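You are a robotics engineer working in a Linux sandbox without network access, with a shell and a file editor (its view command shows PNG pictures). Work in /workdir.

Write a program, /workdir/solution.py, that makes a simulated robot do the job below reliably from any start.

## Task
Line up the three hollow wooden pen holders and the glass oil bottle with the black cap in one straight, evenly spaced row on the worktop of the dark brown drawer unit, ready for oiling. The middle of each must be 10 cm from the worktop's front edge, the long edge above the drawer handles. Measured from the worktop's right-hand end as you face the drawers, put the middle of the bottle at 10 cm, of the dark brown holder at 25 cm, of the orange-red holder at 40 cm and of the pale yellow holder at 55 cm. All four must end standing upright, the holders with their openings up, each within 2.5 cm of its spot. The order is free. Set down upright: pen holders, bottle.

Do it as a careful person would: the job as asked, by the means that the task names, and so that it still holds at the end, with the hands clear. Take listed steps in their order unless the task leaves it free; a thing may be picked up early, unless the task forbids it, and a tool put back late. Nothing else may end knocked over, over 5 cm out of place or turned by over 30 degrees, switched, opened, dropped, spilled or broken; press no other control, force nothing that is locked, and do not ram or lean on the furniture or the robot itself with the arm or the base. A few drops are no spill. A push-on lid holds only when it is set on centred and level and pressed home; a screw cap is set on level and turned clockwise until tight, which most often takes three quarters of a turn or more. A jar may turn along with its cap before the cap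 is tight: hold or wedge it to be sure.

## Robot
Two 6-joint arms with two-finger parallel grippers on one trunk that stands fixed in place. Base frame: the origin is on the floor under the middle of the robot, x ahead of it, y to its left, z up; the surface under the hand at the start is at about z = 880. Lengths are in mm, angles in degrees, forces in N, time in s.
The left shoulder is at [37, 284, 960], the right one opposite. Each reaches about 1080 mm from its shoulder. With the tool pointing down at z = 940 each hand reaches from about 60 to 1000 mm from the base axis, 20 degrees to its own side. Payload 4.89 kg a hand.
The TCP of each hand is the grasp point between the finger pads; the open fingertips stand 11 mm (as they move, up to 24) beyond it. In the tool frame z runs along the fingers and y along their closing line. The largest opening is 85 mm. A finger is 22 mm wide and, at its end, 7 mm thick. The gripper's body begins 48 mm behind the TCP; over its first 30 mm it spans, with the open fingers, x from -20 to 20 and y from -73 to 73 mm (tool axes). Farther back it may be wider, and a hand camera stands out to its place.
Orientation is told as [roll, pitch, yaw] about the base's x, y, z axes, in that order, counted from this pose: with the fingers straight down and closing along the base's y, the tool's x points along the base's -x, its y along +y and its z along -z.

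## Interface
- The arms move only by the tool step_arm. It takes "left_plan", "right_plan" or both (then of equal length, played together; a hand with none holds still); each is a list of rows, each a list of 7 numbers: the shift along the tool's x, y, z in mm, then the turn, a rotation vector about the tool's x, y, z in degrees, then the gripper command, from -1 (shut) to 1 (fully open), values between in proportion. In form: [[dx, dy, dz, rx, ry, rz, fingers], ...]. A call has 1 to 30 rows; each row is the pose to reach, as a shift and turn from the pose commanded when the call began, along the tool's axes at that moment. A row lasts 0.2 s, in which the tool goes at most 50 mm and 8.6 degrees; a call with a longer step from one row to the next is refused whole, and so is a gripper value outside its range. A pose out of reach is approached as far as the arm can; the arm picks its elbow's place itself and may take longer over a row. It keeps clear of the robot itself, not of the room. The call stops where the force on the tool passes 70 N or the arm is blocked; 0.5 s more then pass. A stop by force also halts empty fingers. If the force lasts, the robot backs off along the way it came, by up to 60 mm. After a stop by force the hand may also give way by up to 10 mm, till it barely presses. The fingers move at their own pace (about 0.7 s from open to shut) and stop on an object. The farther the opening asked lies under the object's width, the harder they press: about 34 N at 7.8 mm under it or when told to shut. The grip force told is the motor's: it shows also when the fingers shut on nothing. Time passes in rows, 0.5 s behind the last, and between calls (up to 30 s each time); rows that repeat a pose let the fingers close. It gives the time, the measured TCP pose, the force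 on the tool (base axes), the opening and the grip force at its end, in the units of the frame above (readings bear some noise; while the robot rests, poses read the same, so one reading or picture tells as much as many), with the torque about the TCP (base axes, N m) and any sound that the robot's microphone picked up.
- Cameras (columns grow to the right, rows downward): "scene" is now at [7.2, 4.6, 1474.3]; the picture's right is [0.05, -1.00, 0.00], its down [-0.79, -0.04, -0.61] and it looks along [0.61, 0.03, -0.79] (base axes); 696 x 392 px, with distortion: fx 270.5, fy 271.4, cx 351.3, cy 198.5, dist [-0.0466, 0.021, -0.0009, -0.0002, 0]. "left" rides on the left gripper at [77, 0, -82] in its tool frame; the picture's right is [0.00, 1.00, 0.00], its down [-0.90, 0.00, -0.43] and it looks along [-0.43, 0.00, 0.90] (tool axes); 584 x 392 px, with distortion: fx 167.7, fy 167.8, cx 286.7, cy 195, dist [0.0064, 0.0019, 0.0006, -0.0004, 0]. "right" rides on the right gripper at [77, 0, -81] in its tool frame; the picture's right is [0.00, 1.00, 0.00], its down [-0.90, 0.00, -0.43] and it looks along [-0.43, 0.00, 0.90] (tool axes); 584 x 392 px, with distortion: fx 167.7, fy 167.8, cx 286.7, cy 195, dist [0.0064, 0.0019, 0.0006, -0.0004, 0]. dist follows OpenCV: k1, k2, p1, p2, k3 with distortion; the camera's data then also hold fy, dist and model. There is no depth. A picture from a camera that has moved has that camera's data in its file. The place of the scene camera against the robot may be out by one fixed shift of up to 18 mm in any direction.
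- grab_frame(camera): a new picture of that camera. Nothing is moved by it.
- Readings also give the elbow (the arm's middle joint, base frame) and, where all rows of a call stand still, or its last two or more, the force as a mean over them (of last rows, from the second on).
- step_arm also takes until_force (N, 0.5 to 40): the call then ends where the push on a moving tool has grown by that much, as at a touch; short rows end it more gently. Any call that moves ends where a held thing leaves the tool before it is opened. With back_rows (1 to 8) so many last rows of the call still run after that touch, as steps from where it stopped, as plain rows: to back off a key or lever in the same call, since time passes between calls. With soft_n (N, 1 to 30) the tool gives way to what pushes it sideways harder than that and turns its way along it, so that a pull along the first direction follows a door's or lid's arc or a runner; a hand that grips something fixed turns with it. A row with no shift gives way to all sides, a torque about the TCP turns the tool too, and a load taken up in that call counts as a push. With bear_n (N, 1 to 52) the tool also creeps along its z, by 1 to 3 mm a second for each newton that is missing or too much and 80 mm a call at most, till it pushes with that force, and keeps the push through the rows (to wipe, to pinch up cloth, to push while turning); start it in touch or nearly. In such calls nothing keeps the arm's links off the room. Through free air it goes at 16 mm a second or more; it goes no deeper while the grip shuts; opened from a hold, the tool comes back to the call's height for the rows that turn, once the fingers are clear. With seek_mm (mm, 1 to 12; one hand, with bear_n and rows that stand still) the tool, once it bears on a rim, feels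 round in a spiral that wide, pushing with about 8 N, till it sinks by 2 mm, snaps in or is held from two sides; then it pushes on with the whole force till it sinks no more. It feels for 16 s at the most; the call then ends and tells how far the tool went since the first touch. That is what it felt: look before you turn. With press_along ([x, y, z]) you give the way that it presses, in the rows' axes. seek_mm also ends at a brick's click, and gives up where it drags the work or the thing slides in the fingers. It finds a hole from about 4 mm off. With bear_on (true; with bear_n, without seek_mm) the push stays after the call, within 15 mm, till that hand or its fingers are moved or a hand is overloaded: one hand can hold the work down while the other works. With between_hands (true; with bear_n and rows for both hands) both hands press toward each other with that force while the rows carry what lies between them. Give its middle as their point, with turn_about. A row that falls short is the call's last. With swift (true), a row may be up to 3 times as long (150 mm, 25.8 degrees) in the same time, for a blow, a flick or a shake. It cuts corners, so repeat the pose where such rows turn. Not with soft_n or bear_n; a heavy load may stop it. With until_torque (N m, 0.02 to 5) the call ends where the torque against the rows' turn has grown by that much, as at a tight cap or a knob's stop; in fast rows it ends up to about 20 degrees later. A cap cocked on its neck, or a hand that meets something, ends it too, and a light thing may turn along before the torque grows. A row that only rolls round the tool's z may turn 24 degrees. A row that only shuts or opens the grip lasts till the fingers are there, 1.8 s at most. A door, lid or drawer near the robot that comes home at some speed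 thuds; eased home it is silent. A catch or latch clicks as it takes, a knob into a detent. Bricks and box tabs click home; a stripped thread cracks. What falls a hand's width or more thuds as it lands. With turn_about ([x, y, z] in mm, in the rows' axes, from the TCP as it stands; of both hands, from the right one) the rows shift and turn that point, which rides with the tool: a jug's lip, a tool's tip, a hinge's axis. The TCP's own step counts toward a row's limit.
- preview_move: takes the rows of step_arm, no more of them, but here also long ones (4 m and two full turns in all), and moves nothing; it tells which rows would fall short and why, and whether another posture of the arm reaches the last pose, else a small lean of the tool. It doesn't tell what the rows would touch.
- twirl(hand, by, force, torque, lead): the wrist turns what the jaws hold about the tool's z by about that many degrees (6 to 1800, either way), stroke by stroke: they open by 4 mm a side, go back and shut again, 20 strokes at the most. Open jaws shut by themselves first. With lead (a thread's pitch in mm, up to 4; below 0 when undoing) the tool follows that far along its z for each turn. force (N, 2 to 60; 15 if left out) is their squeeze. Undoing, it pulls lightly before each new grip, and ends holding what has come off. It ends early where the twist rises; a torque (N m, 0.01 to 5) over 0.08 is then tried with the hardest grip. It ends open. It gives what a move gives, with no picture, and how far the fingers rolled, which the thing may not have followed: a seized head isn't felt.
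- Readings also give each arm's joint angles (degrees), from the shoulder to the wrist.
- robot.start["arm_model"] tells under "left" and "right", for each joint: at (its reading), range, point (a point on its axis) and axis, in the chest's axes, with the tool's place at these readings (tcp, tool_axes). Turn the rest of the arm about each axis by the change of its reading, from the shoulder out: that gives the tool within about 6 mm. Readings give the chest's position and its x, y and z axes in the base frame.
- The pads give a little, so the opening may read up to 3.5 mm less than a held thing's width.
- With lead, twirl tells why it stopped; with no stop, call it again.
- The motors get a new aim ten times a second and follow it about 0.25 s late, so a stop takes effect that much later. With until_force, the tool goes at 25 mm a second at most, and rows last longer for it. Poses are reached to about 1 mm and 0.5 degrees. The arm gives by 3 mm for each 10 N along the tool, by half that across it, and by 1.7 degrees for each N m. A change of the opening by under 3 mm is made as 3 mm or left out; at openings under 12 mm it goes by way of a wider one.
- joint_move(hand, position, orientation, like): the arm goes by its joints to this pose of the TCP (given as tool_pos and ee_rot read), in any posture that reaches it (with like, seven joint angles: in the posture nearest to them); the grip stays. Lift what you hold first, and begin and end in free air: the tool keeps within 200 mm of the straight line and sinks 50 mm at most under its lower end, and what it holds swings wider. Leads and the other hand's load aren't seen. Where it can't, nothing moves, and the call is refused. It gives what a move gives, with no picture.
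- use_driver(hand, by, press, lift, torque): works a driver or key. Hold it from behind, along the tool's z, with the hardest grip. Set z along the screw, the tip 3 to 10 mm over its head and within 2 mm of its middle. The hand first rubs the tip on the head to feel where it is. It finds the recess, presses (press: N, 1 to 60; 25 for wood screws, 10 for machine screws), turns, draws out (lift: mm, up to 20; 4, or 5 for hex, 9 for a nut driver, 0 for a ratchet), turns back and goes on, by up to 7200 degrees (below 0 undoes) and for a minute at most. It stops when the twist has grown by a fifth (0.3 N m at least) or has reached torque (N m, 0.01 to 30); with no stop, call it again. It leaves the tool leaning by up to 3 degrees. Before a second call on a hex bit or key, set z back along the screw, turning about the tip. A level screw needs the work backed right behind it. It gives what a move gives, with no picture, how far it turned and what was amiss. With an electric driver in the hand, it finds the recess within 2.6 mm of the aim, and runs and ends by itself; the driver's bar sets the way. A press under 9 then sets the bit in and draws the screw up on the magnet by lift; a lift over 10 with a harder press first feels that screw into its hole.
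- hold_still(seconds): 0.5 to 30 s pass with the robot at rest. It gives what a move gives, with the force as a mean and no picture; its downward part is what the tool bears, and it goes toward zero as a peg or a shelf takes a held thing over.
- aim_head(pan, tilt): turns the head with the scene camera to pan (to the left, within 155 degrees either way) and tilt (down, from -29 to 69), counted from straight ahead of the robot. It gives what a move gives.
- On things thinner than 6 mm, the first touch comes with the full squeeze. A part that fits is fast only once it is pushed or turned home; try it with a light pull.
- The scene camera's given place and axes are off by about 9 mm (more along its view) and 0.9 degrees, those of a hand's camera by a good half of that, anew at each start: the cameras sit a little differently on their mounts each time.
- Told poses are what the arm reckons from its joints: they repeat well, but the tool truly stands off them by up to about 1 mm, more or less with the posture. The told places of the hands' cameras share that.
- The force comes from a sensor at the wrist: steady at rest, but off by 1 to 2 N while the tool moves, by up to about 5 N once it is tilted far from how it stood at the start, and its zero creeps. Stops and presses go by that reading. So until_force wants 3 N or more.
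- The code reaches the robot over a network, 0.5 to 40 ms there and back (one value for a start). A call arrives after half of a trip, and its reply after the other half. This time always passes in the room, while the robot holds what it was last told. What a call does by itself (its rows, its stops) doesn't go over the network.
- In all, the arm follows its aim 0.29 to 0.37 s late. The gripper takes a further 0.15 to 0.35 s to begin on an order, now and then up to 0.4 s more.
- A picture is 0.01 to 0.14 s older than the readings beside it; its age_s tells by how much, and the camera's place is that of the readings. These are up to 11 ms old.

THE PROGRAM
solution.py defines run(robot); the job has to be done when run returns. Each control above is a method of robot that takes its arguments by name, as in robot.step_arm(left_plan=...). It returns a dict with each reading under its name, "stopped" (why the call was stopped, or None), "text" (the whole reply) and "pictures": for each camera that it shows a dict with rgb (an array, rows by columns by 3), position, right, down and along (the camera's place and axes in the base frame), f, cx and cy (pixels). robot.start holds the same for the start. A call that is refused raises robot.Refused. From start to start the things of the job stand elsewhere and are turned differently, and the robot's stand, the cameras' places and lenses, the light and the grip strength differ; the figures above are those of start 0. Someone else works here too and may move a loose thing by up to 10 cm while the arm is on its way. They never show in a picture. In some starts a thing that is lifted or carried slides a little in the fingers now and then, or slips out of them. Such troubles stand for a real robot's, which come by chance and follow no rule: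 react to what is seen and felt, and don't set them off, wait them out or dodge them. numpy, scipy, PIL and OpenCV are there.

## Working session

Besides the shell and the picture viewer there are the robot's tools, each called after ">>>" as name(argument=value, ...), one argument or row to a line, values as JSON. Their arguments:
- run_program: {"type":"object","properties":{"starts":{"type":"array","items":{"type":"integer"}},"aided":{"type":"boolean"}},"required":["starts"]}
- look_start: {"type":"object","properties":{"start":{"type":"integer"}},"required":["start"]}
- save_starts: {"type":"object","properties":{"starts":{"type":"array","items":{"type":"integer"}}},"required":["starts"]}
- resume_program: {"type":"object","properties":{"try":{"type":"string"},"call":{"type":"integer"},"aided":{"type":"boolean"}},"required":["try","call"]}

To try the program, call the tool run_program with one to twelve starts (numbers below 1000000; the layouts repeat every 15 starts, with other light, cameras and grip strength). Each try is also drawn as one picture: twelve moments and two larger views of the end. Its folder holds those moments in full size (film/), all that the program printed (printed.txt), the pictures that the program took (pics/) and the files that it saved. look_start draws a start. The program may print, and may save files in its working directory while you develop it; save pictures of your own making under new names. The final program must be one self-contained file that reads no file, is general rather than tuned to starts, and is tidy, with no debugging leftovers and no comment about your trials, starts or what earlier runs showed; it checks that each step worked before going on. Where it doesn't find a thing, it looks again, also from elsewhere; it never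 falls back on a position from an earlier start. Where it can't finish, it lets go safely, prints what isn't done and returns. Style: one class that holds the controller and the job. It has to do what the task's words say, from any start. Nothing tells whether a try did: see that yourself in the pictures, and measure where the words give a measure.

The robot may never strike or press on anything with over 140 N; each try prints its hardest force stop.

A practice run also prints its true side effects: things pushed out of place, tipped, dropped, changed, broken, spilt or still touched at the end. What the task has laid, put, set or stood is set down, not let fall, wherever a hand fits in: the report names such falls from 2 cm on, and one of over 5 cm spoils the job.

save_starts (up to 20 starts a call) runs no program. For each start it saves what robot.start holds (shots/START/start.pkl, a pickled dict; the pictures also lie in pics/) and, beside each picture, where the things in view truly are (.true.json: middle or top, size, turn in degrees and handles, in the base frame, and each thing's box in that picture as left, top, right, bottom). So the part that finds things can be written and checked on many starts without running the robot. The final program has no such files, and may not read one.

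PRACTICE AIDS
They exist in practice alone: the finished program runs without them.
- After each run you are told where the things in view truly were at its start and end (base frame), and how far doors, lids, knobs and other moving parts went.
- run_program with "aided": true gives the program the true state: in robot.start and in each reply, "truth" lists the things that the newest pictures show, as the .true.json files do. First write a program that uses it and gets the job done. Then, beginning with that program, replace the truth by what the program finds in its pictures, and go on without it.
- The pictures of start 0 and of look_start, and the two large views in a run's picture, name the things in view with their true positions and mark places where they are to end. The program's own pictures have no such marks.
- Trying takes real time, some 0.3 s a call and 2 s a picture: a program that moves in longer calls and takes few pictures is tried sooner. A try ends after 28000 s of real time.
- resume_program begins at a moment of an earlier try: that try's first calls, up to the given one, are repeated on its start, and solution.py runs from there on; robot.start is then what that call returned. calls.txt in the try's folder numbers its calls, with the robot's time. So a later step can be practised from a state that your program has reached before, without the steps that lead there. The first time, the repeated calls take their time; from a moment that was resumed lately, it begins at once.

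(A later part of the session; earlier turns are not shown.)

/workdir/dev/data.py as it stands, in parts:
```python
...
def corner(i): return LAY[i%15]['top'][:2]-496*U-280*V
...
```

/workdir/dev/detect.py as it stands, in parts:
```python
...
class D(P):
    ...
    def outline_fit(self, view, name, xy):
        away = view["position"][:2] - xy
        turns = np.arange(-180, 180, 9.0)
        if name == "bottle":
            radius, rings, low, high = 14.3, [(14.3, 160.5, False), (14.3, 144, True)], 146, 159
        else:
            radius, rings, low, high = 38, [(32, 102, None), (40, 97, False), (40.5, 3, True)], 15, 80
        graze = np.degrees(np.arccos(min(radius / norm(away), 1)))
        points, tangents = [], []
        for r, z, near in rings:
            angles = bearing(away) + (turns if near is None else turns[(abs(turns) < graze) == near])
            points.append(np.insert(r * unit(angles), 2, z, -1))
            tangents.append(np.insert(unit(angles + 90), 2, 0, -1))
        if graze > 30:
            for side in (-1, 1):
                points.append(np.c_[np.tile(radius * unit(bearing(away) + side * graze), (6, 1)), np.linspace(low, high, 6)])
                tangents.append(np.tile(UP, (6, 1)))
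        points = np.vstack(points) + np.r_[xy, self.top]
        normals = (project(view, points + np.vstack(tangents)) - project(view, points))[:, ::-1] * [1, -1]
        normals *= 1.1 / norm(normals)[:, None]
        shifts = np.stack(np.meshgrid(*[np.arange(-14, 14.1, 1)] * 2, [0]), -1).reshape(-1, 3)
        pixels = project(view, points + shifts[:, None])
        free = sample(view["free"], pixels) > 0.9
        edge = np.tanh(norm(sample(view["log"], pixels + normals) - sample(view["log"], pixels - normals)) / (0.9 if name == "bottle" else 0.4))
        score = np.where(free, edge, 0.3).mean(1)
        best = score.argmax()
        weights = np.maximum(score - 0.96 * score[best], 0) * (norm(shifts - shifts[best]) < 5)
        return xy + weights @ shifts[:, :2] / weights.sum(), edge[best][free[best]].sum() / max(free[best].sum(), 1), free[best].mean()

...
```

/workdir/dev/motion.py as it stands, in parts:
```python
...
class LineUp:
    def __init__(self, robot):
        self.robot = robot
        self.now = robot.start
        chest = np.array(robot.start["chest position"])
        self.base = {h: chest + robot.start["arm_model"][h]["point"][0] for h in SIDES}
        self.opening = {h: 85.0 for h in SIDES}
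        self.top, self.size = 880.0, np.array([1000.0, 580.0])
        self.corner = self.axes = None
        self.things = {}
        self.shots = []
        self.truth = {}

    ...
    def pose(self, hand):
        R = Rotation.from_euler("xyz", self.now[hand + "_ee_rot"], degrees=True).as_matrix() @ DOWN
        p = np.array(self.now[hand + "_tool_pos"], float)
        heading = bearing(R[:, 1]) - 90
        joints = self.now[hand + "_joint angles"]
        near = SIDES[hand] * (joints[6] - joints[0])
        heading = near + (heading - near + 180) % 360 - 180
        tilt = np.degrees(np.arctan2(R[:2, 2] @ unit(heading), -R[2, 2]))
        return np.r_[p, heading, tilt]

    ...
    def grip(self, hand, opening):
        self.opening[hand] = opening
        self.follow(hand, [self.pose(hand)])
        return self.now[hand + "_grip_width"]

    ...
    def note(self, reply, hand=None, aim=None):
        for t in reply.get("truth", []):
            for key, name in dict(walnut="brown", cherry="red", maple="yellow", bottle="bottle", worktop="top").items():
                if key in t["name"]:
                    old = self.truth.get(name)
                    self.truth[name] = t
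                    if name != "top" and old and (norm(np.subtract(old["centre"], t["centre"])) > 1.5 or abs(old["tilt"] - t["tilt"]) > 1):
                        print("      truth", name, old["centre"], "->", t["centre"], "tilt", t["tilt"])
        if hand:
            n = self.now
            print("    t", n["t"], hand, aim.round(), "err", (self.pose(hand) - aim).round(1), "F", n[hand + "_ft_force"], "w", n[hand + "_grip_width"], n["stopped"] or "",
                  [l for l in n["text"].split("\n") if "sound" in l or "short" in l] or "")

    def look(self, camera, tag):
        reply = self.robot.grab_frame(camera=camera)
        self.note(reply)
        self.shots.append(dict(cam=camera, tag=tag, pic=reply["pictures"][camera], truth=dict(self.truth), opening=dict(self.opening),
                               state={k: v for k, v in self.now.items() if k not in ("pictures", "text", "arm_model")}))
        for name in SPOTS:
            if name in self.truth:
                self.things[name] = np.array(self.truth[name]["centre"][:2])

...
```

```bash
cd /workdir/dev; cat > final.py <<'EOF'
"""Lines up three pen holders and an oil bottle along the front edge of a worktop.

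The scene camera finds the worktop; its outline, seen from several sides, then fixes both its place and the
mounting errors of the three cameras. Each thing is found by colour and outline, taken by its wall or its cap,
carried low round the others and set down by touch.

Lengths are in mm and angles in degrees. A pose is [x, y, z, heading, tilt]: the fingers point down, lean by
tilt towards heading and close across it. Worktop coordinates run from the right-hand front corner, first
along the front edge and then towards the back.
"""
import cv2
import numpy as np
from scipy.optimize import least_squares
from scipy.sparse.csgraph import dijkstra
from scipy.spatial.transform import Rotation

# The job
SPOTS = {"bottle": (100, 100), "brown": (250, 100), "red": (400, 100), "yellow": (550, 100)}
HOLDERS = ("brown", "red", "yellow")
CLOSE_ENOUGH = 9
MAX_MOVES = 40

# The worktop and the things
WORKTOP_HEIGHT, WORKTOP_SIZE, WORKTOP_THICKNESS = 880, (1000, 580), 32
FRONT_MARGIN = 5  # the outline seen at the front overhangs the drawers; distances count from this far inside it
SIZES = {"bottle": (30, 161), **dict.fromkeys(HOLDERS, (41, 102))}  # radius, height
CAP_HEIGHT = 153
OPENING = {"bottle": 70, **dict.fromkeys(HOLDERS, 44)}
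GRIPPED = {"bottle": (24, 34), **dict.fromkeys(HOLDERS, (6, 18))}
LEAST_WEIGHT = 0.8
# Logarithms against the worktop's colour: red/green, green/blue, the gain of each in shade, darkest and brightest red
COLOURS = {
    "brown": (0.05, -0.02, 0.16, 0.12, -2.6, -0.65),
    "red": (0.25, 0.18, 0.25, 0.22, -2.2, 0.1),
    "yellow": (0.12, 0.28, 0.14, 0.30, -2.0, 0.1),
    "black": (-0.08, -0.13, 0.02, 0.02, -4.0, -0.95),
    "worktop": (0.0, 0.0, 0.14, 0.08, -0.5, 0.4),
    "wall": (-0.10, -0.13, 0.0, 0.0, -0.6, 0.6),
}

# The robot
SIDES = {"left": 1, "right": -1}
UPPER_ARM, FOREARM, ARM_OFFSET, WRIST, TOOL = 425, 392, 134, 100, 242
DOWN = np.diag([-1.0, 1.0, -1.0])
UP = np.array([0.0, 0.0, 1.0])
TRAVEL_HEIGHT, HOVER, CARRY_HEIGHT = 220, 55, 17
# Places for a hand's camera: along, back, height, turn from the way the arm reaches, tilt
VIEWPOINTS = ((200, 230, 300, -80, 0), (330, 230, 300, 80, 0), (330, 260, 250, 0, 30))
SEARCH_POINTS = ((600, 200, 280, 0, 30), (200, 400, 280, 0, 20), (500, 380, 280, 0, 30), (330, 40, 300, 0, 20))


def norm(v):
    return np.linalg.norm(v, axis=-1)


def unit(degrees):
    a = np.radians(degrees)
    return np.stack([np.cos(a), np.sin(a)], -1)


def bearing(v):
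    return np.degrees(np.arctan2(v[..., 1], v[..., 0]))


def mesh(xs, ys):
    return np.stack(np.meshgrid(xs, ys), -1)


def at_height(xy, z):
    return np.insert(xy, 2, z, -1)


def raised(pose, by):
    return pose + [0, 0, by, 0, 0]


def tool_axes(poses):
    angles = np.reshape(poses[..., 3:] * [1, -1], (-1, 2))
    turn = Rotation.from_euler("ZY", angles, degrees=True).as_matrix()
    return np.reshape(turn @ DOWN, poses.shape[:-1] + (3, 3))


def steps(keys, length, turn=6.0):
    """Poses that lead from the first key through the others, at most length and turn apart."""
    keys = np.array(keys, float)
    d = np.diff(keys, axis=0)
    at = np.r_[0, np.cumsum(np.maximum(norm(d[:, :3]) / length, norm(d[:, 3:]) / turn) + 1e-6)]
    s = np.linspace(0, at[-1], int(np.ceil(at[-1])) + 1)[1:]
    return np.stack([np.interp(s, at, k) for k in keys.T], -1)


def project(view, points):
    local = (points - view["position"]) @ view["axes"].T
    xy = local[..., :2] / np.maximum(local[..., 2:], 1e-3)
    r2 = np.minimum(np.sum(xy * xy, -1, keepdims=True), 6)
    k1, k2, p1, p2, k3 = view["dist"]
    bent = xy * (1 + r2 * (k1 + r2 * (k2 + r2 * k3)) + 2 * (xy @ [p2, p1])[..., None]) + r2 * [p2, p1]
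    return np.clip(bent * view["focus"] + view["centre"], -1e4, 1e4)


def sample(image, pixels, outside=0.0):
    flat = pixels.reshape(len(pixels), -1, 2).astype(np.float32)
    values = cv2.remap(image, flat, None, cv2.INTER_LINEAR, borderValue=(outside,) * 4)
    return values.reshape(pixels.shape[:-1] + image.shape[2:])


class LineUp:
    """The controller and the job."""

    def __init__(self, robot):
        self.robot = robot
        self.now = robot.start
        chest = np.array(robot.start["chest position"])
        self.base = {hand: chest + robot.start["arm_model"][hand]["point"][0] for hand in SIDES}
        self.opening = dict.fromkeys(SIDES, 85.0)
        self.holding = None
        self.mount_errors = {camera: np.zeros(6) for camera in ("scene", *SIDES)}
        self.top, self.size, self.thickness = WORKTOP_HEIGHT, np.array(WORKTOP_SIZE, float), WORKTOP_THICKNESS
        self.corner = self.axes = None
        self.things = {}  # name: where it was last seen
        self.doubt = {}  # name: how far off that may be
        self.missing = set(SPOTS)

    # ---------------------------------------------------------------- the arm's shape

    def axes_now(self, hand):
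        return Rotation.from_euler("xyz", self.now[hand + "_ee_rot"], degrees=True).as_matrix() @ DOWN

    def pose(self, hand):
        """The hand's present pose, its heading unwound as far as the wrist is."""
        axes, joints = self.axes_now(hand), self.now[hand + "_joint angles"]
        wound = SIDES[hand] * (joints[6] - joints[0])
        heading = wound + (bearing(axes[:, 1]) - 90 - wound + 180) % 360 - 180
        tilt = np.degrees(np.arctan2(axes[:2, 2] @ unit(heading), -axes[2, 2]))
        return np.r_[self.now[hand + "_tool_pos"], heading, tilt]

    def rest_pose(self, hand):
        return np.r_[self.base[hand][:2] + [290, 0], self.base[hand][2] + 290, 0, 0]

    def posture(self, hand, poses, opening):
        """Whether the arm reaches each pose with ease, and the centres and radii of balls that cover it there."""
        side, base = SIDES[hand], self.base[hand]
        axes = tool_axes(poses)
        tcp, z = poses[..., :3], axes[..., 2]
        wrist = tcp - TOOL * z
        reach = wrist - base
        swing = bearing(reach) + side * np.degrees(np.arcsin(np.minimum(ARM_OFFSET / norm(reach[..., :2]), 1)))
        out = at_height(unit(swing), 0)
        across = np.cross(UP, out)
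        link = np.cross(z, across)
        square = norm(link)
        link /= square[..., None]
        inward = -side * ARM_OFFSET * across
        end = wrist - WRIST * link - inward
        r, h = np.sum((end - base) * out, -1), end[..., 2] - base[2]
        bend = np.arccos(np.clip((r * r + h * h - UPPER_ARM**2 - FOREARM**2) / (2 * UPPER_ARM * FOREARM), -1, 1))
        lean = np.arctan2(r, h) - np.arctan2(FOREARM * np.sin(bend), UPPER_ARM + FOREARM * np.cos(bend))
        elbow = base + UPPER_ARM * (np.sin(lean)[..., None] * out + np.cos(lean)[..., None] * UP)
        roll = np.arctan2(np.sum(link * axes[..., 1], -1), -np.sum(link * axes[..., 0], -1))
        easy = (bend > np.radians(18)) & (bend < np.radians(150)) & (abs(roll) < np.radians(165)) & (square > 0.6)

        balls = [(base + inward + t * (elbow - base), 65) for t in np.linspace(0, 1, 7)]
        balls += [(elbow + t * (end - elbow), 65 if t in (0, 1) else 52) for t in np.linspace(0, 1, 8)]
        balls += [(elbow + inward / 2, 70), (elbow + 1.2 * inward, 70), (end + inward / 2, 55), (end + inward, 62),
                  (wrist, 62), (wrist + 60 * z, 50)]
        gripper = [(0, 0, -135, 46), (0, 0, -95, 42), (0, 0, -68, 26), (77, 0, -92, 33), (45, 0, -120, 28)]
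        half, tip = opening / 2, 24 - 13 * (opening / 85) ** 2
        finger = [(half + 3, tip - 8, 12), (half + 5, tip - 22, 13), (half + 9, tip - 38, 16), (half + 15, tip - 56, 19),
                  (half / 2 + 33, -68, 21), (35, -85, 22)]
        gripper += [(0, s * y, depth, radius) for y, depth, radius in finger for s in (-1, 1)]
        balls += [(tcp + axes @ np.array(part[:3], float), part[3]) for part in gripper]
        return easy, np.stack([c for c, _ in balls], -2), np.array([r for _, r in balls], float)

    def clearance(self, hand, poses, opening, but=None):
        """The arm's least gap to the worktop, the wall behind it, the things and the resting other arm."""
        easy, centres, radii = self.posture(hand, poses, opening)
        local = (centres[..., :2] - self.corner) @ self.axes.T
        height = centres[..., 2] - self.top
        outside = norm(np.maximum(np.maximum(-local, local - self.size), 0))
        gap = np.minimum(self.size[1] - local[..., 1], np.hypot(outside, np.maximum(height, 0)))
        for name, xy in self.things.items():
            if name != but:
                radius, tall = SIZES[name]
                beside = np.maximum(norm(centres[..., :2] - xy) - radius, 0)
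                gap = np.minimum(gap, np.hypot(beside, np.maximum(height - tall, 0)))
        other, = set(SIDES) - {hand}
        _, its_centres, its_radii = self.posture(other, self.rest_pose(other), 85)
        squares = np.sum(centres**2, -1)[..., None] - 2 * centres @ its_centres.T + np.sum(its_centres**2, -1)
        gap = np.minimum(gap, (np.sqrt(np.maximum(squares, 0)) - its_radii).min(-1))
        return np.where(easy, (gap - radii).min(-1), -np.inf)

    def aloft(self, hand, poses):
        """The poses raised above all things, and drawn in as far as the arm's reach asks."""
        poses = np.array(poses, float)
        poses[..., 2] = np.maximum(poses[..., 2], self.top + TRAVEL_HEIGHT)
        inward = -unit(bearing(poses[..., :2] - self.base[hand][:2]))
        for _ in range(12):
            far = ~self.posture(hand, raised(poses, 15), 85)[0]
            if not far.any():
                break
            poses[..., :2] += 15 * inward * far[..., None]
        return poses

    # ---------------------------------------------------------------- moving

    def follow(self, hand, poses, **options):
        """Plays the poses as rows; False if the arm was stopped or fell short."""
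        for first in range(0, len(poses), 30):
            part = np.array(poses[first:first + 30])
            axes = self.axes_now(hand)
            rows = np.c_[(part[:, :3] - self.now[hand + "_tool_pos"]) @ axes,
                         Rotation.from_matrix(axes.T @ tool_axes(part)).as_rotvec(degrees=True),
                         np.full(len(part), self.opening[hand] / 42.5 - 1)]
            self.now = self.robot.step_arm(**{hand + "_plan": rows.tolist()}, **options)
            if self.now["stopped"] or norm(self.pose(hand)[:3] - part[-1, :3]) > 10:
                return False
        return True

    def move(self, hand, keys, step=38, **options):
        poses = steps([self.pose(hand), *keys], step)
        return self.follow(hand, [*poses, poses[-1]], **options)

    def grip(self, hand, opening):
        self.opening[hand] = opening
        self.follow(hand, [self.pose(hand)])

    def load(self, hand):
        """The downward force on the resting hand."""
        self.now = self.robot.hold_still(seconds=0.5)
        return -self.now[hand + "_ft_force"][2]

    def travel(self, hand, target):
        """Takes the empty hand to the target above the things, by the first way that has room enough."""
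        here = self.pose(hand)
        a, b = self.aloft(hand, here), self.aloft(hand, target)
        shoulder = self.base[hand][:2]
        via = shoulder + 560 * unit(bearing((a[:2] + b[:2]) / 2 - shoulder) - 10 * SIDES[hand])
        ways = [[a, b, target]]
        ways += [[a, np.r_[via, self.top + 260, heading, 0], b, target] for heading in (a[3], b[3], (a[3] + b[3]) / 2)]
        gaps = [min(self.clearance(hand, steps([here, *way], 20), self.opening[hand]).min(), 15) for way in ways]
        return self.move(hand, ways[int(np.argmax(gaps))])

    def park(self, *hands):
        for hand in hands:
            rest = self.rest_pose(hand)
            if norm(self.pose(hand) - rest) > 15:
                if self.corner is None:
                    self.move(hand, [rest])
                else:
                    self.travel(hand, rest)

    def visit(self, hand, viewpoint):
        """Takes the hand's camera to a viewpoint; False if the arm has no room there."""
        along, back, height, turn, tilt = viewpoint
        xy = self.on_worktop([along, back])
        pose = self.aloft(hand, np.r_[xy, self.top + height, bearing(xy - self.base[hand][:2]) + turn, tilt])
        if self.clearance(hand, pose, self.opening[hand]) < 10:
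            return False
        self.park(*set(SIDES) - {hand})
        return self.travel(hand, pose)

    # ---------------------------------------------------------------- pictures

    def on_worktop(self, coordinates):
        return self.corner + np.asarray(coordinates) @ self.axes

    def corrected(self, view):
        """The view with its camera's mounting error taken out."""
        error = self.mount_errors[view["camera"]]
        return {**view, "position": view["position"] + error[:3] @ view["axes"],
                "axes": Rotation.from_rotvec(error[3:], degrees=True).as_matrix() @ view["axes"]}

    def snap(self, camera):
        """A new picture with its camera's data and a map of the pixels that the arms leave free."""
        picture = self.robot.grab_frame(camera=camera)["pictures"][camera]
        rgb = picture["rgb"].astype(np.float32)
        view = dict(camera=camera, rgb=rgb, log=np.log(cv2.GaussianBlur(rgb, (0, 0), 0.8) + 4),
                    position=np.array(picture["position"]), axes=np.array([picture[k] for k in ("right", "down", "along")]),
                    focus=np.array([picture["f"], picture["fy"]]), centre=np.array([picture["cx"], picture["cy"]]),
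                    dist=np.array(picture["dist"], float))
        true = self.corrected(view)
        rows, columns = rgb.shape[:2]
        pixels = mesh(np.arange(1, columns, 3.0), np.arange(1, rows, 3.0))
        flat = cv2.undistortPoints(((pixels - view["centre"]) / view["focus"]).reshape(-1, 1, 2), np.eye(3), view["dist"])
        rays = at_height(flat[:, 0], 1) @ true["axes"]
        rays /= norm(rays)[:, None]
        hidden = np.zeros(len(rays), bool)
        for hand in SIDES:
            _, centres, radii = self.posture(hand, self.pose(hand), self.now[hand + "_grip_width"])
            away = norm(centres - true["position"])
            radii = np.where((radii > 18) & (radii < 23), radii + 6, radii)
            apart = away > radii + 20
            hidden |= (rays @ (centres - true["position"])[apart].T > np.sqrt(away[apart]**2 - radii[apart]**2)).any(1)
        view["free"] = cv2.resize(1 - hidden.reshape(pixels.shape[:2]).astype(np.float32), (columns, rows))
        return view

    # ---------------------------------------------------------------- the worktop

    def find_worktop(self, view):
        """Looks for a rectangle of the worktop's size that is warmer and brighter than all round it."""
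        features = np.dstack([(view["log"][..., 0] - view["log"][..., 2]) / 0.1, view["log"][..., 0] / 0.3])
        features[view["free"] < 0.5] = np.nan
        cell = 10.0
        grid = mesh(*[np.arange(-1000, 1001, cell)] * 2)
        middle = view["position"][:2] + 700 * unit(bearing(view["axes"][2]))
        long, deep = np.round(self.size / cell).astype(int)
        fits = []
        for angle in np.arange(0, 180, 2.0):
            axes = unit(np.array([angle, angle - 90]))
            plan = sample(features, project(view, at_height(middle + grid @ axes, self.top)), np.nan)
            rise = [sum(np.nan_to_num(np.tanh(np.roll(plan, -k, axis) - np.roll(plan, k, axis))).mean(-1) for k in (2, 4)) / 2
                    for axis in (0, 1)]
            edge, end = cv2.blur(rise[0], (long, 1), anchor=(0, 0)), cv2.blur(rise[1], (1, deep), anchor=(0, 0))
            score = (edge[:-deep, :-long] - edge[deep:, :-long] + end[:-deep, :-long] - end[:-deep, long:]) / 4
            at = np.unravel_index(score.argmax(), score.shape)
            fits.append((score[at], middle + (grid[at] + self.size / 2) @ axes, axes))
        score, centre, axes = max(fits, key=lambda fit: fit[0])
        if score < 0.42:
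            return False
        self.axes = axes * np.sign((centre - view["position"][:2]) @ axes[1])
        self.corner = centre - self.size / 2 @ self.axes
        return True

    def outline_points(self, where):
        """Points of the slab, each given as shares of its length, depth and thickness."""
        xy = self.on_worktop(where[..., :2] * self.size)
        return np.concatenate([xy, self.top - where[..., 2:] * self.thickness], -1)

    def edge_marks(self, view, reach):
        """Rows of outline point, pixel and normal where the picture shows the slab's outline within reach of its estimate."""
        view = self.corrected(view)
        eye = (view["position"][:2] - self.corner) @ self.axes.T / self.size
        offsets = np.arange(-40, 40.1, 0.5)
        marks = []
        for axis, far in np.ndindex(2, 2):
            outward = 2 * far - 1
            along = np.arange(40, self.size[1 - axis] - 30, 30.0)[:, None] + np.linspace(-15, 15, 9)
            where = np.zeros(along.shape + (3,))
            where[..., axis], where[..., 1 - axis] = far, along / self.size[1 - axis]
            where[..., 2] = (eye[axis] - far) * outward > 0  # where the slab's side shows, its lower edge is the outline
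            points = self.outline_points(where)
            pixels = project(view, points)
            tangent = pixels[:, -1] - pixels[:, 0]
            normal = tangent[:, ::-1] * [1, -1] / (norm(tangent)[:, None] + 1e-9)
            scale = np.sum((project(view, points[:, 4] + np.r_[outward * self.axes[axis], 0]) - pixels[:, 4]) * normal, -1)
            normal *= np.sign(scale)[:, None]
            strips = pixels[:, :, None] + offsets[:, None] * normal[:, None, None]
            log, rgb = sample(view["log"], strips).mean(1), sample(view["rgb"], strips).mean(1)
            free = sample(view["free"], strips).min(1) > 0.9
            drop = np.roll(log, 3, 1) - np.roll(log, -3, 1)
            strength = (drop[..., 0] - drop[..., 2]) / 0.1 + drop[..., 0] / 0.15
            strength *= np.roll(free, 4, 1) & np.roll(free, -4, 1) & (abs(offsets) < np.clip(reach * abs(scale), 2.5, 36)[:, None])
            slope = norm(np.roll(rgb, 1, 1) - np.roll(rgb, -1, 1)) ** 2
            for k, at in enumerate(strength.argmax(1)):
                if strength[k, at] > 0.8 and free[k, len(offsets) // 2]:
                    offset = np.average(offsets[at - 3:at + 4], weights=slope[k, at - 3:at + 4] + 1e-6)
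                    marks.append([*where[k, 4], *(pixels[k, 4] + offset * normal[k]), *normal[k]])
        return np.reshape(marks, (-1, 7))

    def fit_worktop(self, views, reaches):
        """Fits the slab and the cameras' mounting errors to its outline in the views; False if they disagree."""
        expected = np.r_[0, 0, 0, WORKTOP_HEIGHT, WORKTOP_SIZE, WORKTOP_THICKNESS, np.zeros(18)]
        leeway = np.r_[[np.inf] * 3, 1.5, 1.5, 1.5, 2, [12, 12, 12, 0.8, 0.8, 0.8], [3, 3, 4, 0.4, 0.4, 0.4] * 2]

        def adopt(x):
            self.corner, self.axes = x[:2], unit(np.array([x[2], x[2] - 90]))
            self.top, self.size, self.thickness = x[3], x[4:6], x[6]
            self.mount_errors = dict(zip(self.mount_errors, x[7:].reshape(-1, 6)))

        def pixels_off():
            return np.concatenate([np.sum((project(self.corrected(view), self.outline_points(m[:, :3])) - m[:, 3:5]) * m[:, 5:], -1)
                                   for view, m in zip(views, marks)])

        def misfit(x):
            adopt(x)
            off = pixels_off() / max(reach / 12, 0.6)
            return np.r_[np.sign(off) * np.sqrt(np.log1p(off**2)), (x - expected) / leeway]

        x = np.r_[self.corner, bearing(self.axes[0]), self.top, self.size, self.thickness, np.ravel(list(self.mount_errors.values()))]
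        for reach in reaches:
            marks = [self.edge_marks(view, reach) for view in views]
            x = least_squares(misfit, x, x_scale=np.minimum(leeway, 5), max_nfev=25).x
            adopt(x)
        return np.sum(abs(pixels_off()) < 1) > 25 * len(views)

    # ---------------------------------------------------------------- the things

    def colour_scores(self, view, plan, cell):
        """For each thing, how well the picture's colours fit its standing at each point of the plan."""
        pixels = project(view, at_height(plan, self.top))
        seen = sample(view["free"], pixels) > 0.9
        if seen.sum() < 200:
            return {}
        red, green, blue = np.moveaxis(view["log"] - np.median(sample(view["log"], pixels)[seen], 0), -1, 0)
        width = 0.05 * (1 + np.maximum(-red, 0))
        misfits = []
        for rg, gb, rg_gain, gb_gain, darkest, brightest in COLOURS.values():
            level = np.clip(red, darkest, brightest)
            hue = (red - green - rg + rg_gain * level) ** 2 + (green - blue - gb + gb_gain * level) ** 2
            misfits.append(hue / width**2 + ((red - level) / 0.12) ** 2)
        odds = np.exp((np.min(misfits, 0) - misfits) / 2)
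        maps = dict(zip(COLOURS, odds / odds.sum(0) * view["free"]))

        def share(image, radius, heights):
            layers = np.mean([sample(image, project(view, at_height(plan, self.top + z))) for z in heights], 0)
            disc = cv2.getStructuringElement(cv2.MORPH_ELLIPSE, (2 * round(radius / cell) + 1,) * 2).astype(np.float32)
            return cv2.filter2D(layers, -1, disc / disc.sum())

        body = share(np.dstack([maps[name] - maps["worktop"] - maps["wall"] for name in HOLDERS]), 35, (10, 40, 70, 98))
        scores = dict(zip(HOLDERS, np.moveaxis(body, -1, 0)))
        cap = share(maps["black"], 10, (CAP_HEIGHT - 4, CAP_HEIGHT + 4))
        dark_around = share(maps["black"] + maps["brown"] + 1 - view["free"], 32, (CAP_HEIGHT,))
        oil = share(maps["red"] + maps["yellow"] + maps["wall"], 20, (10, 40))
        scores["bottle"] = cap * np.clip(2 - 2 * dark_around, 0, 1) * np.clip(0.4 + oil, 0, 1)
        return scores

    def fit_outline(self, view, name, xy, shifts):
        """Shifts the outline of an upright holder or of the cap to the picture's edges: place, sharpness, share in view."""
        if name == "bottle":
            radius, low, high, contrast = 14.3, 146, 159, 0.9
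            rims = [(14.3, 160.5, "far"), (14.3, 144, "near")]
        else:
            radius, low, high, contrast = 38, 15, 80, 0.4
            rims = [(32, 102, "all"), (40, 97, "far"), (40.5, 3, "near")]
        away = view["position"][:2] - xy
        graze = np.degrees(np.arccos(radius / max(norm(away), radius)))
        turns = np.arange(-180, 180, 9.0)
        arcs = dict(all=turns, near=turns[abs(turns) < graze], far=turns[abs(turns) >= graze])
        points = [at_height(r * unit(bearing(away) + arcs[arc]), z) for r, z, arc in rims]
        tangents = [np.cross(UP, rim) / r for rim, (r, _, _) in zip(points, rims)]
        if graze > 30:
            for side in (-1, 1):
                points.append([np.r_[radius * unit(bearing(away) + side * graze), z] for z in np.linspace(low, high, 6)])
                tangents.append([UP] * 6)
        points = np.vstack(points) + np.r_[xy, self.top]
        normals = (project(view, points + np.vstack(tangents)) - project(view, points))[:, ::-1] * [1, -1]
        normals *= 1.1 / (norm(normals)[:, None] + 1e-9)
        shifts = mesh(shifts, shifts).reshape(-1, 2)
        pixels = project(view, points + at_height(shifts, 0)[:, None])
        free = sample(view["free"], pixels) > 0.9
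        edge = np.tanh(norm(sample(view["log"], pixels + normals) - sample(view["log"], pixels - normals)) / contrast)
        score = np.where(free, edge, 0.3).mean(1) + 1e-6
        best = score.argmax()
        weights = np.maximum(score - 0.96 * score[best], 0) * (norm(shifts - shifts[best]) < 5)
        return xy + weights @ shifts / weights.sum(), edge[best, free[best]].sum() / max(free[best].sum(), 1), free[best].mean()

    def sightings(self, view):
        """For each thing, the places in this view at which both its colour and its outline were weighed."""
        cell = 5
        plan = self.on_worktop(mesh(np.arange(0, self.size[0], cell), np.arange(0, self.size[1], cell)))
        scores = self.colour_scores(view, plan, cell)
        found = {}
        for name, score in scores.items():
            starts = [self.things[name]] if name in self.things else []
            left = score.copy()
            for _ in range(3):
                peak = np.unravel_index(left.argmax(), left.shape)
                if left[peak] > 0.25:
                    starts.append(plan[peak])
                left[norm(plan - plan[peak]) < 45] = -1
            found[name] = []
            for xy in starts:
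                xy, _, _ = self.fit_outline(view, name, xy, np.arange(-24, 25, 1.5))
                xy, edge, seen = self.fit_outline(view, name, xy, np.arange(-4, 4.1, 0.5))
                near = norm(plan - xy) < 8
                colours = {other: s[near].max(initial=-1) for other, s in scores.items()}
                found[name].append(dict(xy=xy, edge=edge, seen=seen, colour=colours[name], colours=colours))
        return found
EOF
cat > t10.py <<'EOF'
from final import *; from data import *
import glob,time,sys,pickle
np.set_printoptions(suppress=True,linewidth=200)
class R:
    start=start(0)
    def grab_frame(s,camera): return {'pictures':{camera:s.pic}}
def snap(j,s):
    j.now=s['state']; j.robot.pic=s['pic']; return j.snap(s['cam'])
if __name__=='__main__':
  CAL={}; rows=[]
  for d in sorted(glob.glob('/workdir/runs/006_start*')):
    i=int(d.split('start')[1]); S=pickle.load(open(d+'/shots.pkl','rb'))
    sv=[s for s in S if s['tag']=='survey']
    if not sv: continue
    j=LineUp(R()); v=snap(j,sv[0]); a=j.find_worktop(v); b=j.fit_worktop([v],(60,30,12))
    c=j.fit_worktop([v]+[snap(j,s) for s in S if s['tag']=='calib'],(40,20,10,5))
    print(i,a,b,c,((j.corner-corner(i))@np.array([U,V]).T).round(1),j.top.round(1),j.size.round(1))
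    t=time.time(); n=0
    for k,s in enumerate(S):
        if s['tag']=='first' or s['tag'].split()[0] in('held','carried'): continue
        T={n:np.array(s['truth'][n]['centre'][:2]) for n in SPOTS}
        j.things=T; v=j.corrected(snap(j,s)); f=j.sightings(v); n+=1
        for name,L in f.items():
            for m,h in enumerate(L):
                rows.append(dict(d=d,k=k,cam=s['cam'],tag=s['tag'],name=name,T=T[name],track=m==0,dist=norm(v['position']-np.r_[h['xy'],980]),**h))
    print('   ',(time.time()-t)/n)
  pickle.dump(rows,open('rows.pkl','wb'))
EOF
python3 t10.py
```

```text
0 True True True [ -3.5 -10.2] 879.7 [1000.   579.1]
    0.4641961710793631
1 True True True [-5.8 -9.4] 878.9 [999.8 579.8]
    0.4360994611467634
11 True True True [ -3.9 -10.5] 879.2 [1000.5  579.5]
    0.444170423916408
2 True True True [-5.  -8.9] 879.9 [1000.5  579.7]
    0.4688583356993539
4 True True True [-2.7 -9.5] 880.2 [999.9 579.2]
    0.4393375458255891
5 True True True [-2.1 -8.1] 879.7 [999.9 578.6]
    0.459052840868632
6 True True True [-3.4 -9.8] 879.1 [1000.5  579.1]
    0.48688995838165283
7 True True True [ -4.5 -12. ] 877.9 [1000.   580.1]
    0.481224570955549
9 True True True [ -5.7 -10.3] 877.1 [999.7 579.8]
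    0.49497118166514803
```

```bash
cd /workdir/dev; cat > t11.py <<'EOF'
import pickle,numpy as np,cv2
rows=pickle.load(open('rows.pkl','rb')); np.set_printoptions(suppress=True,linewidth=200)
nm=np.linalg.norm
ims=[]
for n in ('brown','red','yellow','bottle'):
    for grp in ('scene','high','hover','down','placed'):
        if grp=='scene': F=[r for r in rows if r['name']==n and r['cam']=='scene' and r['tag'] in('survey','final') and r['track']]
        else: F=[r for r in rows if r['name']==n and r['cam']!='scene' and r['tag']==grp+' '+n and r['track']]
        q=lambda f:np.percentile([f(r) for r in F],[0,50,100]).round(2)
        print(f'{n:7}{grp:7}',len(F),'err',q(lambda r:nm(r['xy']-r['T'])).round(1),'colour',q(lambda r:r['colour']),'edge',q(lambda r:r['edge']),'seen',q(lambda r:r['seen']))
for cams in (('left','right'),('scene',)):
  row=[]
  for n in ('brown','red','yellow','bottle'):
    im=np.zeros((400,400,3),np.uint8)
    for r in rows:
        if r['name']==n and r['cam'] in cams:
            e=nm(r['xy']-r['T'])/(3 if cams==('scene',) else 1); c=(0,255,0) if e<5 else (0,255,255) if e<12 else (255,120,0) if e<30 else (0,0,255)
            other=n!='bottle' and max(r['colours'][k] for k in('brown','red','yellow'))>r['colour']
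            p=(int(r['colour']*390),int(399-r['edge']*390))
            if other: cv2.drawMarker(im,p,c,1,5)
            else: cv2.circle(im,p,3 if r['seen']>.7 else 1,c,1)
    for g in range(0,400,39): im[399-g,::6]=90; im[::6,g]=90
    cv2.putText(im,n,(5,15),0,.5,(255,255,255)); row.append(im)
  ims.append(np.hstack(row))
cv2.imwrite('a.png',np.vstack(ims))
EOF
python3 t11.py
```

```text
brown  scene   18 err [ 2.9  6.7 10.6] colour [0.66 0.71 0.8 ] edge [0.93 0.96 0.99] seen [1. 1. 1.]
brown  high    9 err [0.8 1.9 4.3] colour [0.58 0.65 0.76] edge [0.8  0.85 0.87] seen [1. 1. 1.]
brown  hover   9 err [0.6 1.2 3.5] colour [0.5  0.67 0.86] edge [0.7  0.76 0.82] seen [0.82 0.87 1.  ]
brown  down    9 err [0.8 1.8 3.8] colour [0.07 0.63 0.74] edge [0.64 0.68 0.8 ] seen [0.6  0.66 0.71]
brown  placed  9 err [0.7 1.4 2.7] colour [0.53 0.6  0.83] edge [0.73 0.76 0.82] seen [0.83 0.86 1.  ]
red    scene   18 err [ 2.2  7.8 11. ] colour [0.78 0.82 0.88] edge [0.86 0.88 0.91] seen [1. 1. 1.]
red    high    10 err [0.2 1.5 2.6] colour [0.6  0.67 0.73] edge [0.65 0.77 0.81] seen [1. 1. 1.]
red    hover   10 err [0.5 1.  3.1] colour [0.54 0.62 0.69] edge [0.59 0.69 0.72] seen [0.84 0.84 0.99]
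red    down    9 err [0.9 1.4 2.7] colour [0.33 0.45 0.62] edge [0.56 0.63 0.65] seen [0.66 0.72 0.74]
red    placed  9 err [0.1 1.1 2.2] colour [0.43 0.55 0.6 ] edge [0.61 0.7  0.73] seen [0.84 0.86 0.87]
yellow scene   18 err [1.4 5.5 8.3] colour [0.88 0.93 0.95] edge [0.75 0.8  0.83] seen [1. 1. 1.]
yellow high    11 err [0.6 2.3 4.4] colour [0.82 0.86 0.93] edge [0.55 0.61 0.65] seen [0.97 1.   1.  ]
yellow hover   10 err [0.4 2.2 3.5] colour [0.76 0.83 0.89] edge [0.49 0.55 0.58] seen [0.83 0.85 1.  ]
yellow down    9 err [1.3 2.1 3.6] colour [0.64 0.7  0.77] edge [0.48 0.52 0.58] seen [0.66 0.7  0.72]
yellow placed  9 err [0.3 1.6 2.7] colour [0.69 0.74 0.78] edge [0.5  0.54 0.59] seen [0.84 0.86 0.88]
bottle scene   18 err [ 1.3  8.2 13. ] colour [0.84 0.96 0.99] edge [0.87 0.92 0.96] seen [1. 1. 1.]
bottle high    9 err [0.2 1.2 3. ] colour [0.98 1.   1.  ] edge [0.61 0.77 0.86] seen [1. 1. 1.]
bottle hover   9 err [0.2 1.1 2.8] colour [0.97 1.   1.  ] edge [0.63 0.78 0.86] seen [1. 1. 1.]
bottle down    9 err [1.1 1.8 4.4] colour [0.79 0.97 1.  ] edge [0.65 0.78 0.82] seen [1. 1. 1.]
bottle placed  9 err [0.2 1.  3.9] colour [0.64 0.99 1.  ] edge [0.59 0.82 0.9 ] seen [1. 1. 1.]
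```

View /workdir/dev/a.png

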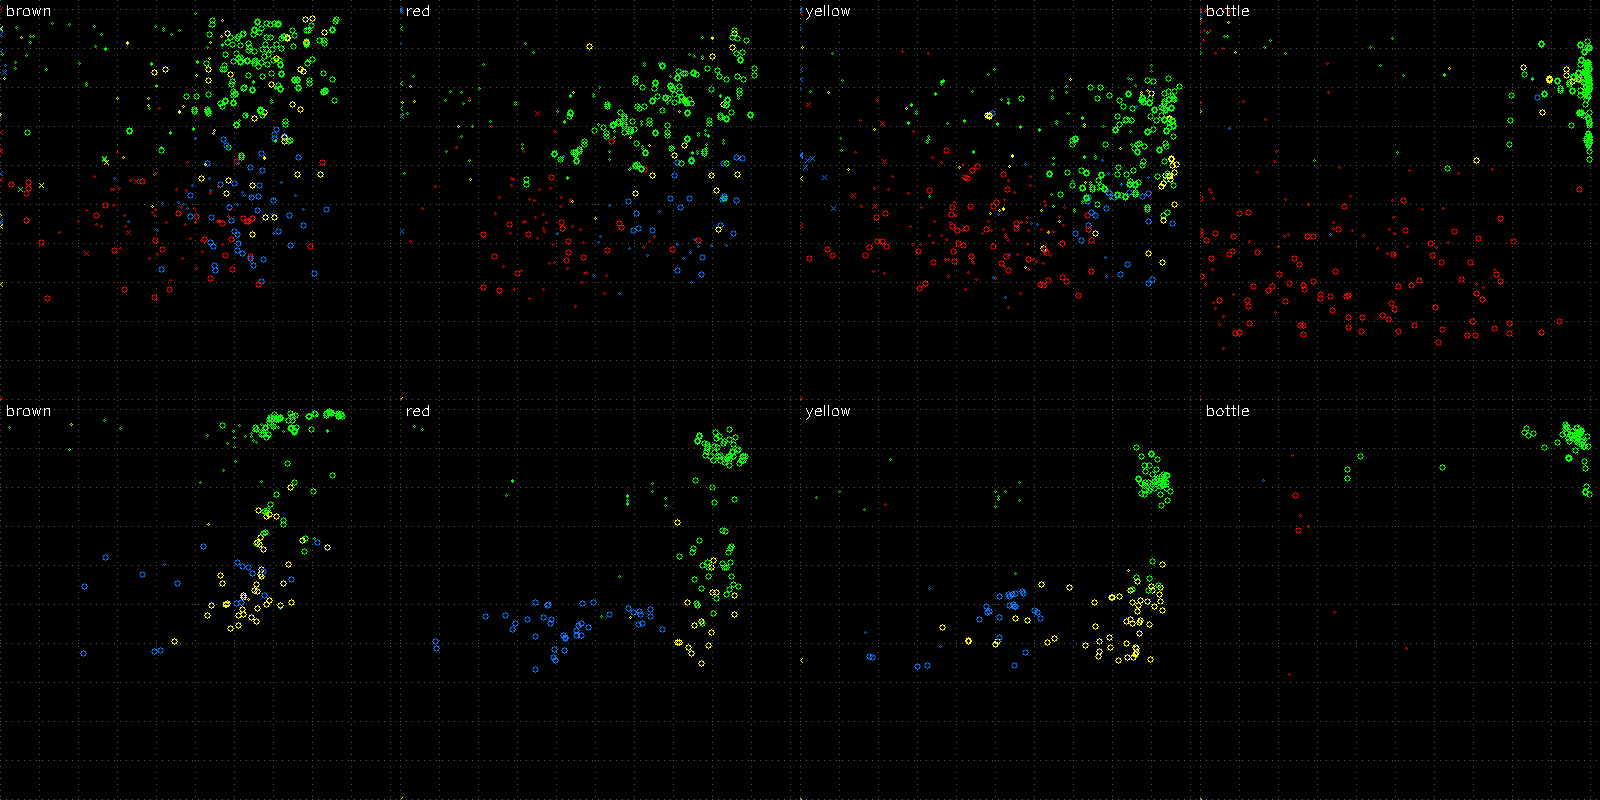

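```bash
cd /workdir/dev; cat > t12.py <<'EOF'
import pickle,numpy as np,cv2,collections
rows=pickle.load(open('rows.pkl','rb')); np.set_printoptions(suppress=True,linewidth=200)
nm=np.linalg.norm
G=collections.defaultdict(list)
for r in rows: G[r['d'],r['k'],r['name']].append(r)
ims=[]
for prior in (True,False):
  row=[]
  for n in ('brown','red','yellow','bottle'):
    im=np.zeros((400,400,3),np.uint8)
    for g in range(0,400,39): im[399-g,::6]=90; im[::6,g]=90
    for (d,k,name),L in G.items():
        if name!=n: continue
        L=[r for r in L if (prior or not r['track']) and r['seen']>.55]
        if not L: continue
        r=max(L,key=lambda r:r['edge']+.3*r['colour']+.3*r['seen'])
        e=nm(r['xy']-r['T']); s=1+r['dist']/150 if r['cam']!='scene' else 10
        c=(0,255,0) if e<1.5*s else (0,255,255) if e<2.5*s else (255,120,0) if e<30 else (0,0,255)
        if e>=2.5*s and r['edge']>.42 and r['colour']>.3: print(prior,n,d[-7:],k,r['cam'],r['tag'],'err',e.round(1),'dist',r['dist'].round(),'edge %.2f col %.2f seen %.2f'%(r['edge'],r['colour'],r['seen']))
        cv2.circle(im,(int(r['colour']*390),int(399-r['edge']*390)),3 if r['seen']>.8 else 1,c,1)
    cv2.putText(im,n,(5,15),0,.5,(255,255,255)); row.append(im)
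  ims.append(np.hstack(row))
cv2.imwrite('a.png',np.vstack(ims))
EOF
python3 t12.py
```

```text
True brown _start0 10 left down yellow err 7.9 dist 241.0 edge 0.74 col 0.46 seen 0.61
True brown _start2 24 left down yellow err 9.4 dist 238.0 edge 0.62 col 0.68 seen 0.58
True brown _start6 13 left placed yellow err 57.9 dist 223.0 edge 0.46 col 0.56 seen 0.59
True brown _start9 16 right hover bottle err 11.7 dist 436.0 edge 0.60 col 0.53 seen 0.55
True red _start5 22 right placed bottle err 54.0 dist 381.0 edge 0.44 col 0.57 seen 1.00
True yellow _start1 34 right placed bottle err 13.0 dist 596.0 edge 0.73 col 0.49 seen 1.00
True yellow _start4 17 right down bottle err 11.2 dist 453.0 edge 0.70 col 0.73 seen 0.61
True bottle _start0 15 right high red err 421.9 dist 225.0 edge 0.43 col 0.39 seen 0.56
True bottle _start1 8 right high red err 383.2 dist 224.0 edge 0.58 col 0.66 seen 0.62
True bottle _start1 16 left hover yellow err 13.6 dist 318.0 edge 0.77 col 0.86 seen 1.00
True bottle _start1 22 left high brown err 10.1 dist 361.0 edge 0.82 col 0.90 seen 0.88
True bottle _start4 2 left calib err 410.3 dist 349.0 edge 0.49 col 0.37 seen 1.00
True bottle _start5 10 right high red err 392.7 dist 223.0 edge 0.49 col 0.63 seen 0.58
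True bottle _start9 8 right high red err 310.1 dist 211.0 edge 0.54 col 0.97 seen 0.81
True bottle _start9 29 left high brown err 81.6 dist 553.0 edge 0.59 col 0.54 seen 0.56
False brown _start0 10 left down yellow err 7.9 dist 241.0 edge 0.74 col 0.46 seen 0.61
False brown _start2 24 left down yellow err 9.4 dist 238.0 edge 0.62 col 0.68 seen 0.58
False brown _start6 13 left placed yellow err 57.9 dist 223.0 edge 0.46 col 0.56 seen 0.59
False brown _start9 16 right hover bottle err 11.7 dist 436.0 edge 0.60 col 0.53 seen 0.55
False red _start5 22 right placed bottle err 54.0 dist 381.0 edge 0.44 col 0.57 seen 1.00
False yellow _start1 34 right placed bottle err 13.0 dist 596.0 edge 0.73 col 0.49 seen 1.00
False yellow _start4 17 right down bottle err 11.2 dist 453.0 edge 0.70 col 0.73 seen 0.61
False bottle _start0 15 right high red err 421.9 dist 225.0 edge 0.43 col 0.39 seen 0.56
False bottle _start1 8 right high red err 383.2 dist 224.0 edge 0.58 col 0.66 seen 0.62
False bottle _start1 16 left hover yellow err 13.6 dist 318.0 edge 0.77 col 0.86 seen 1.00
False bottle _start1 22 left high brown err 9.7 dist 361.0 edge 0.82 col 0.90 seen 0.87
False bottle _start4 2 left calib err 410.3 dist 349.0 edge 0.49 col 0.37 seen 1.00
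False bottle _start5 10 right high red err 392.7 dist 223.0 edge 0.49 col 0.63 seen 0.58
False bottle _start9 8 right high red err 310.1 dist 211.0 edge 0.54 col 0.97 seen 0.81
False bottle _start9 29 left high brown err 81.6 dist 553.0 edge 0.59 col 0.54 seen 0.56
```

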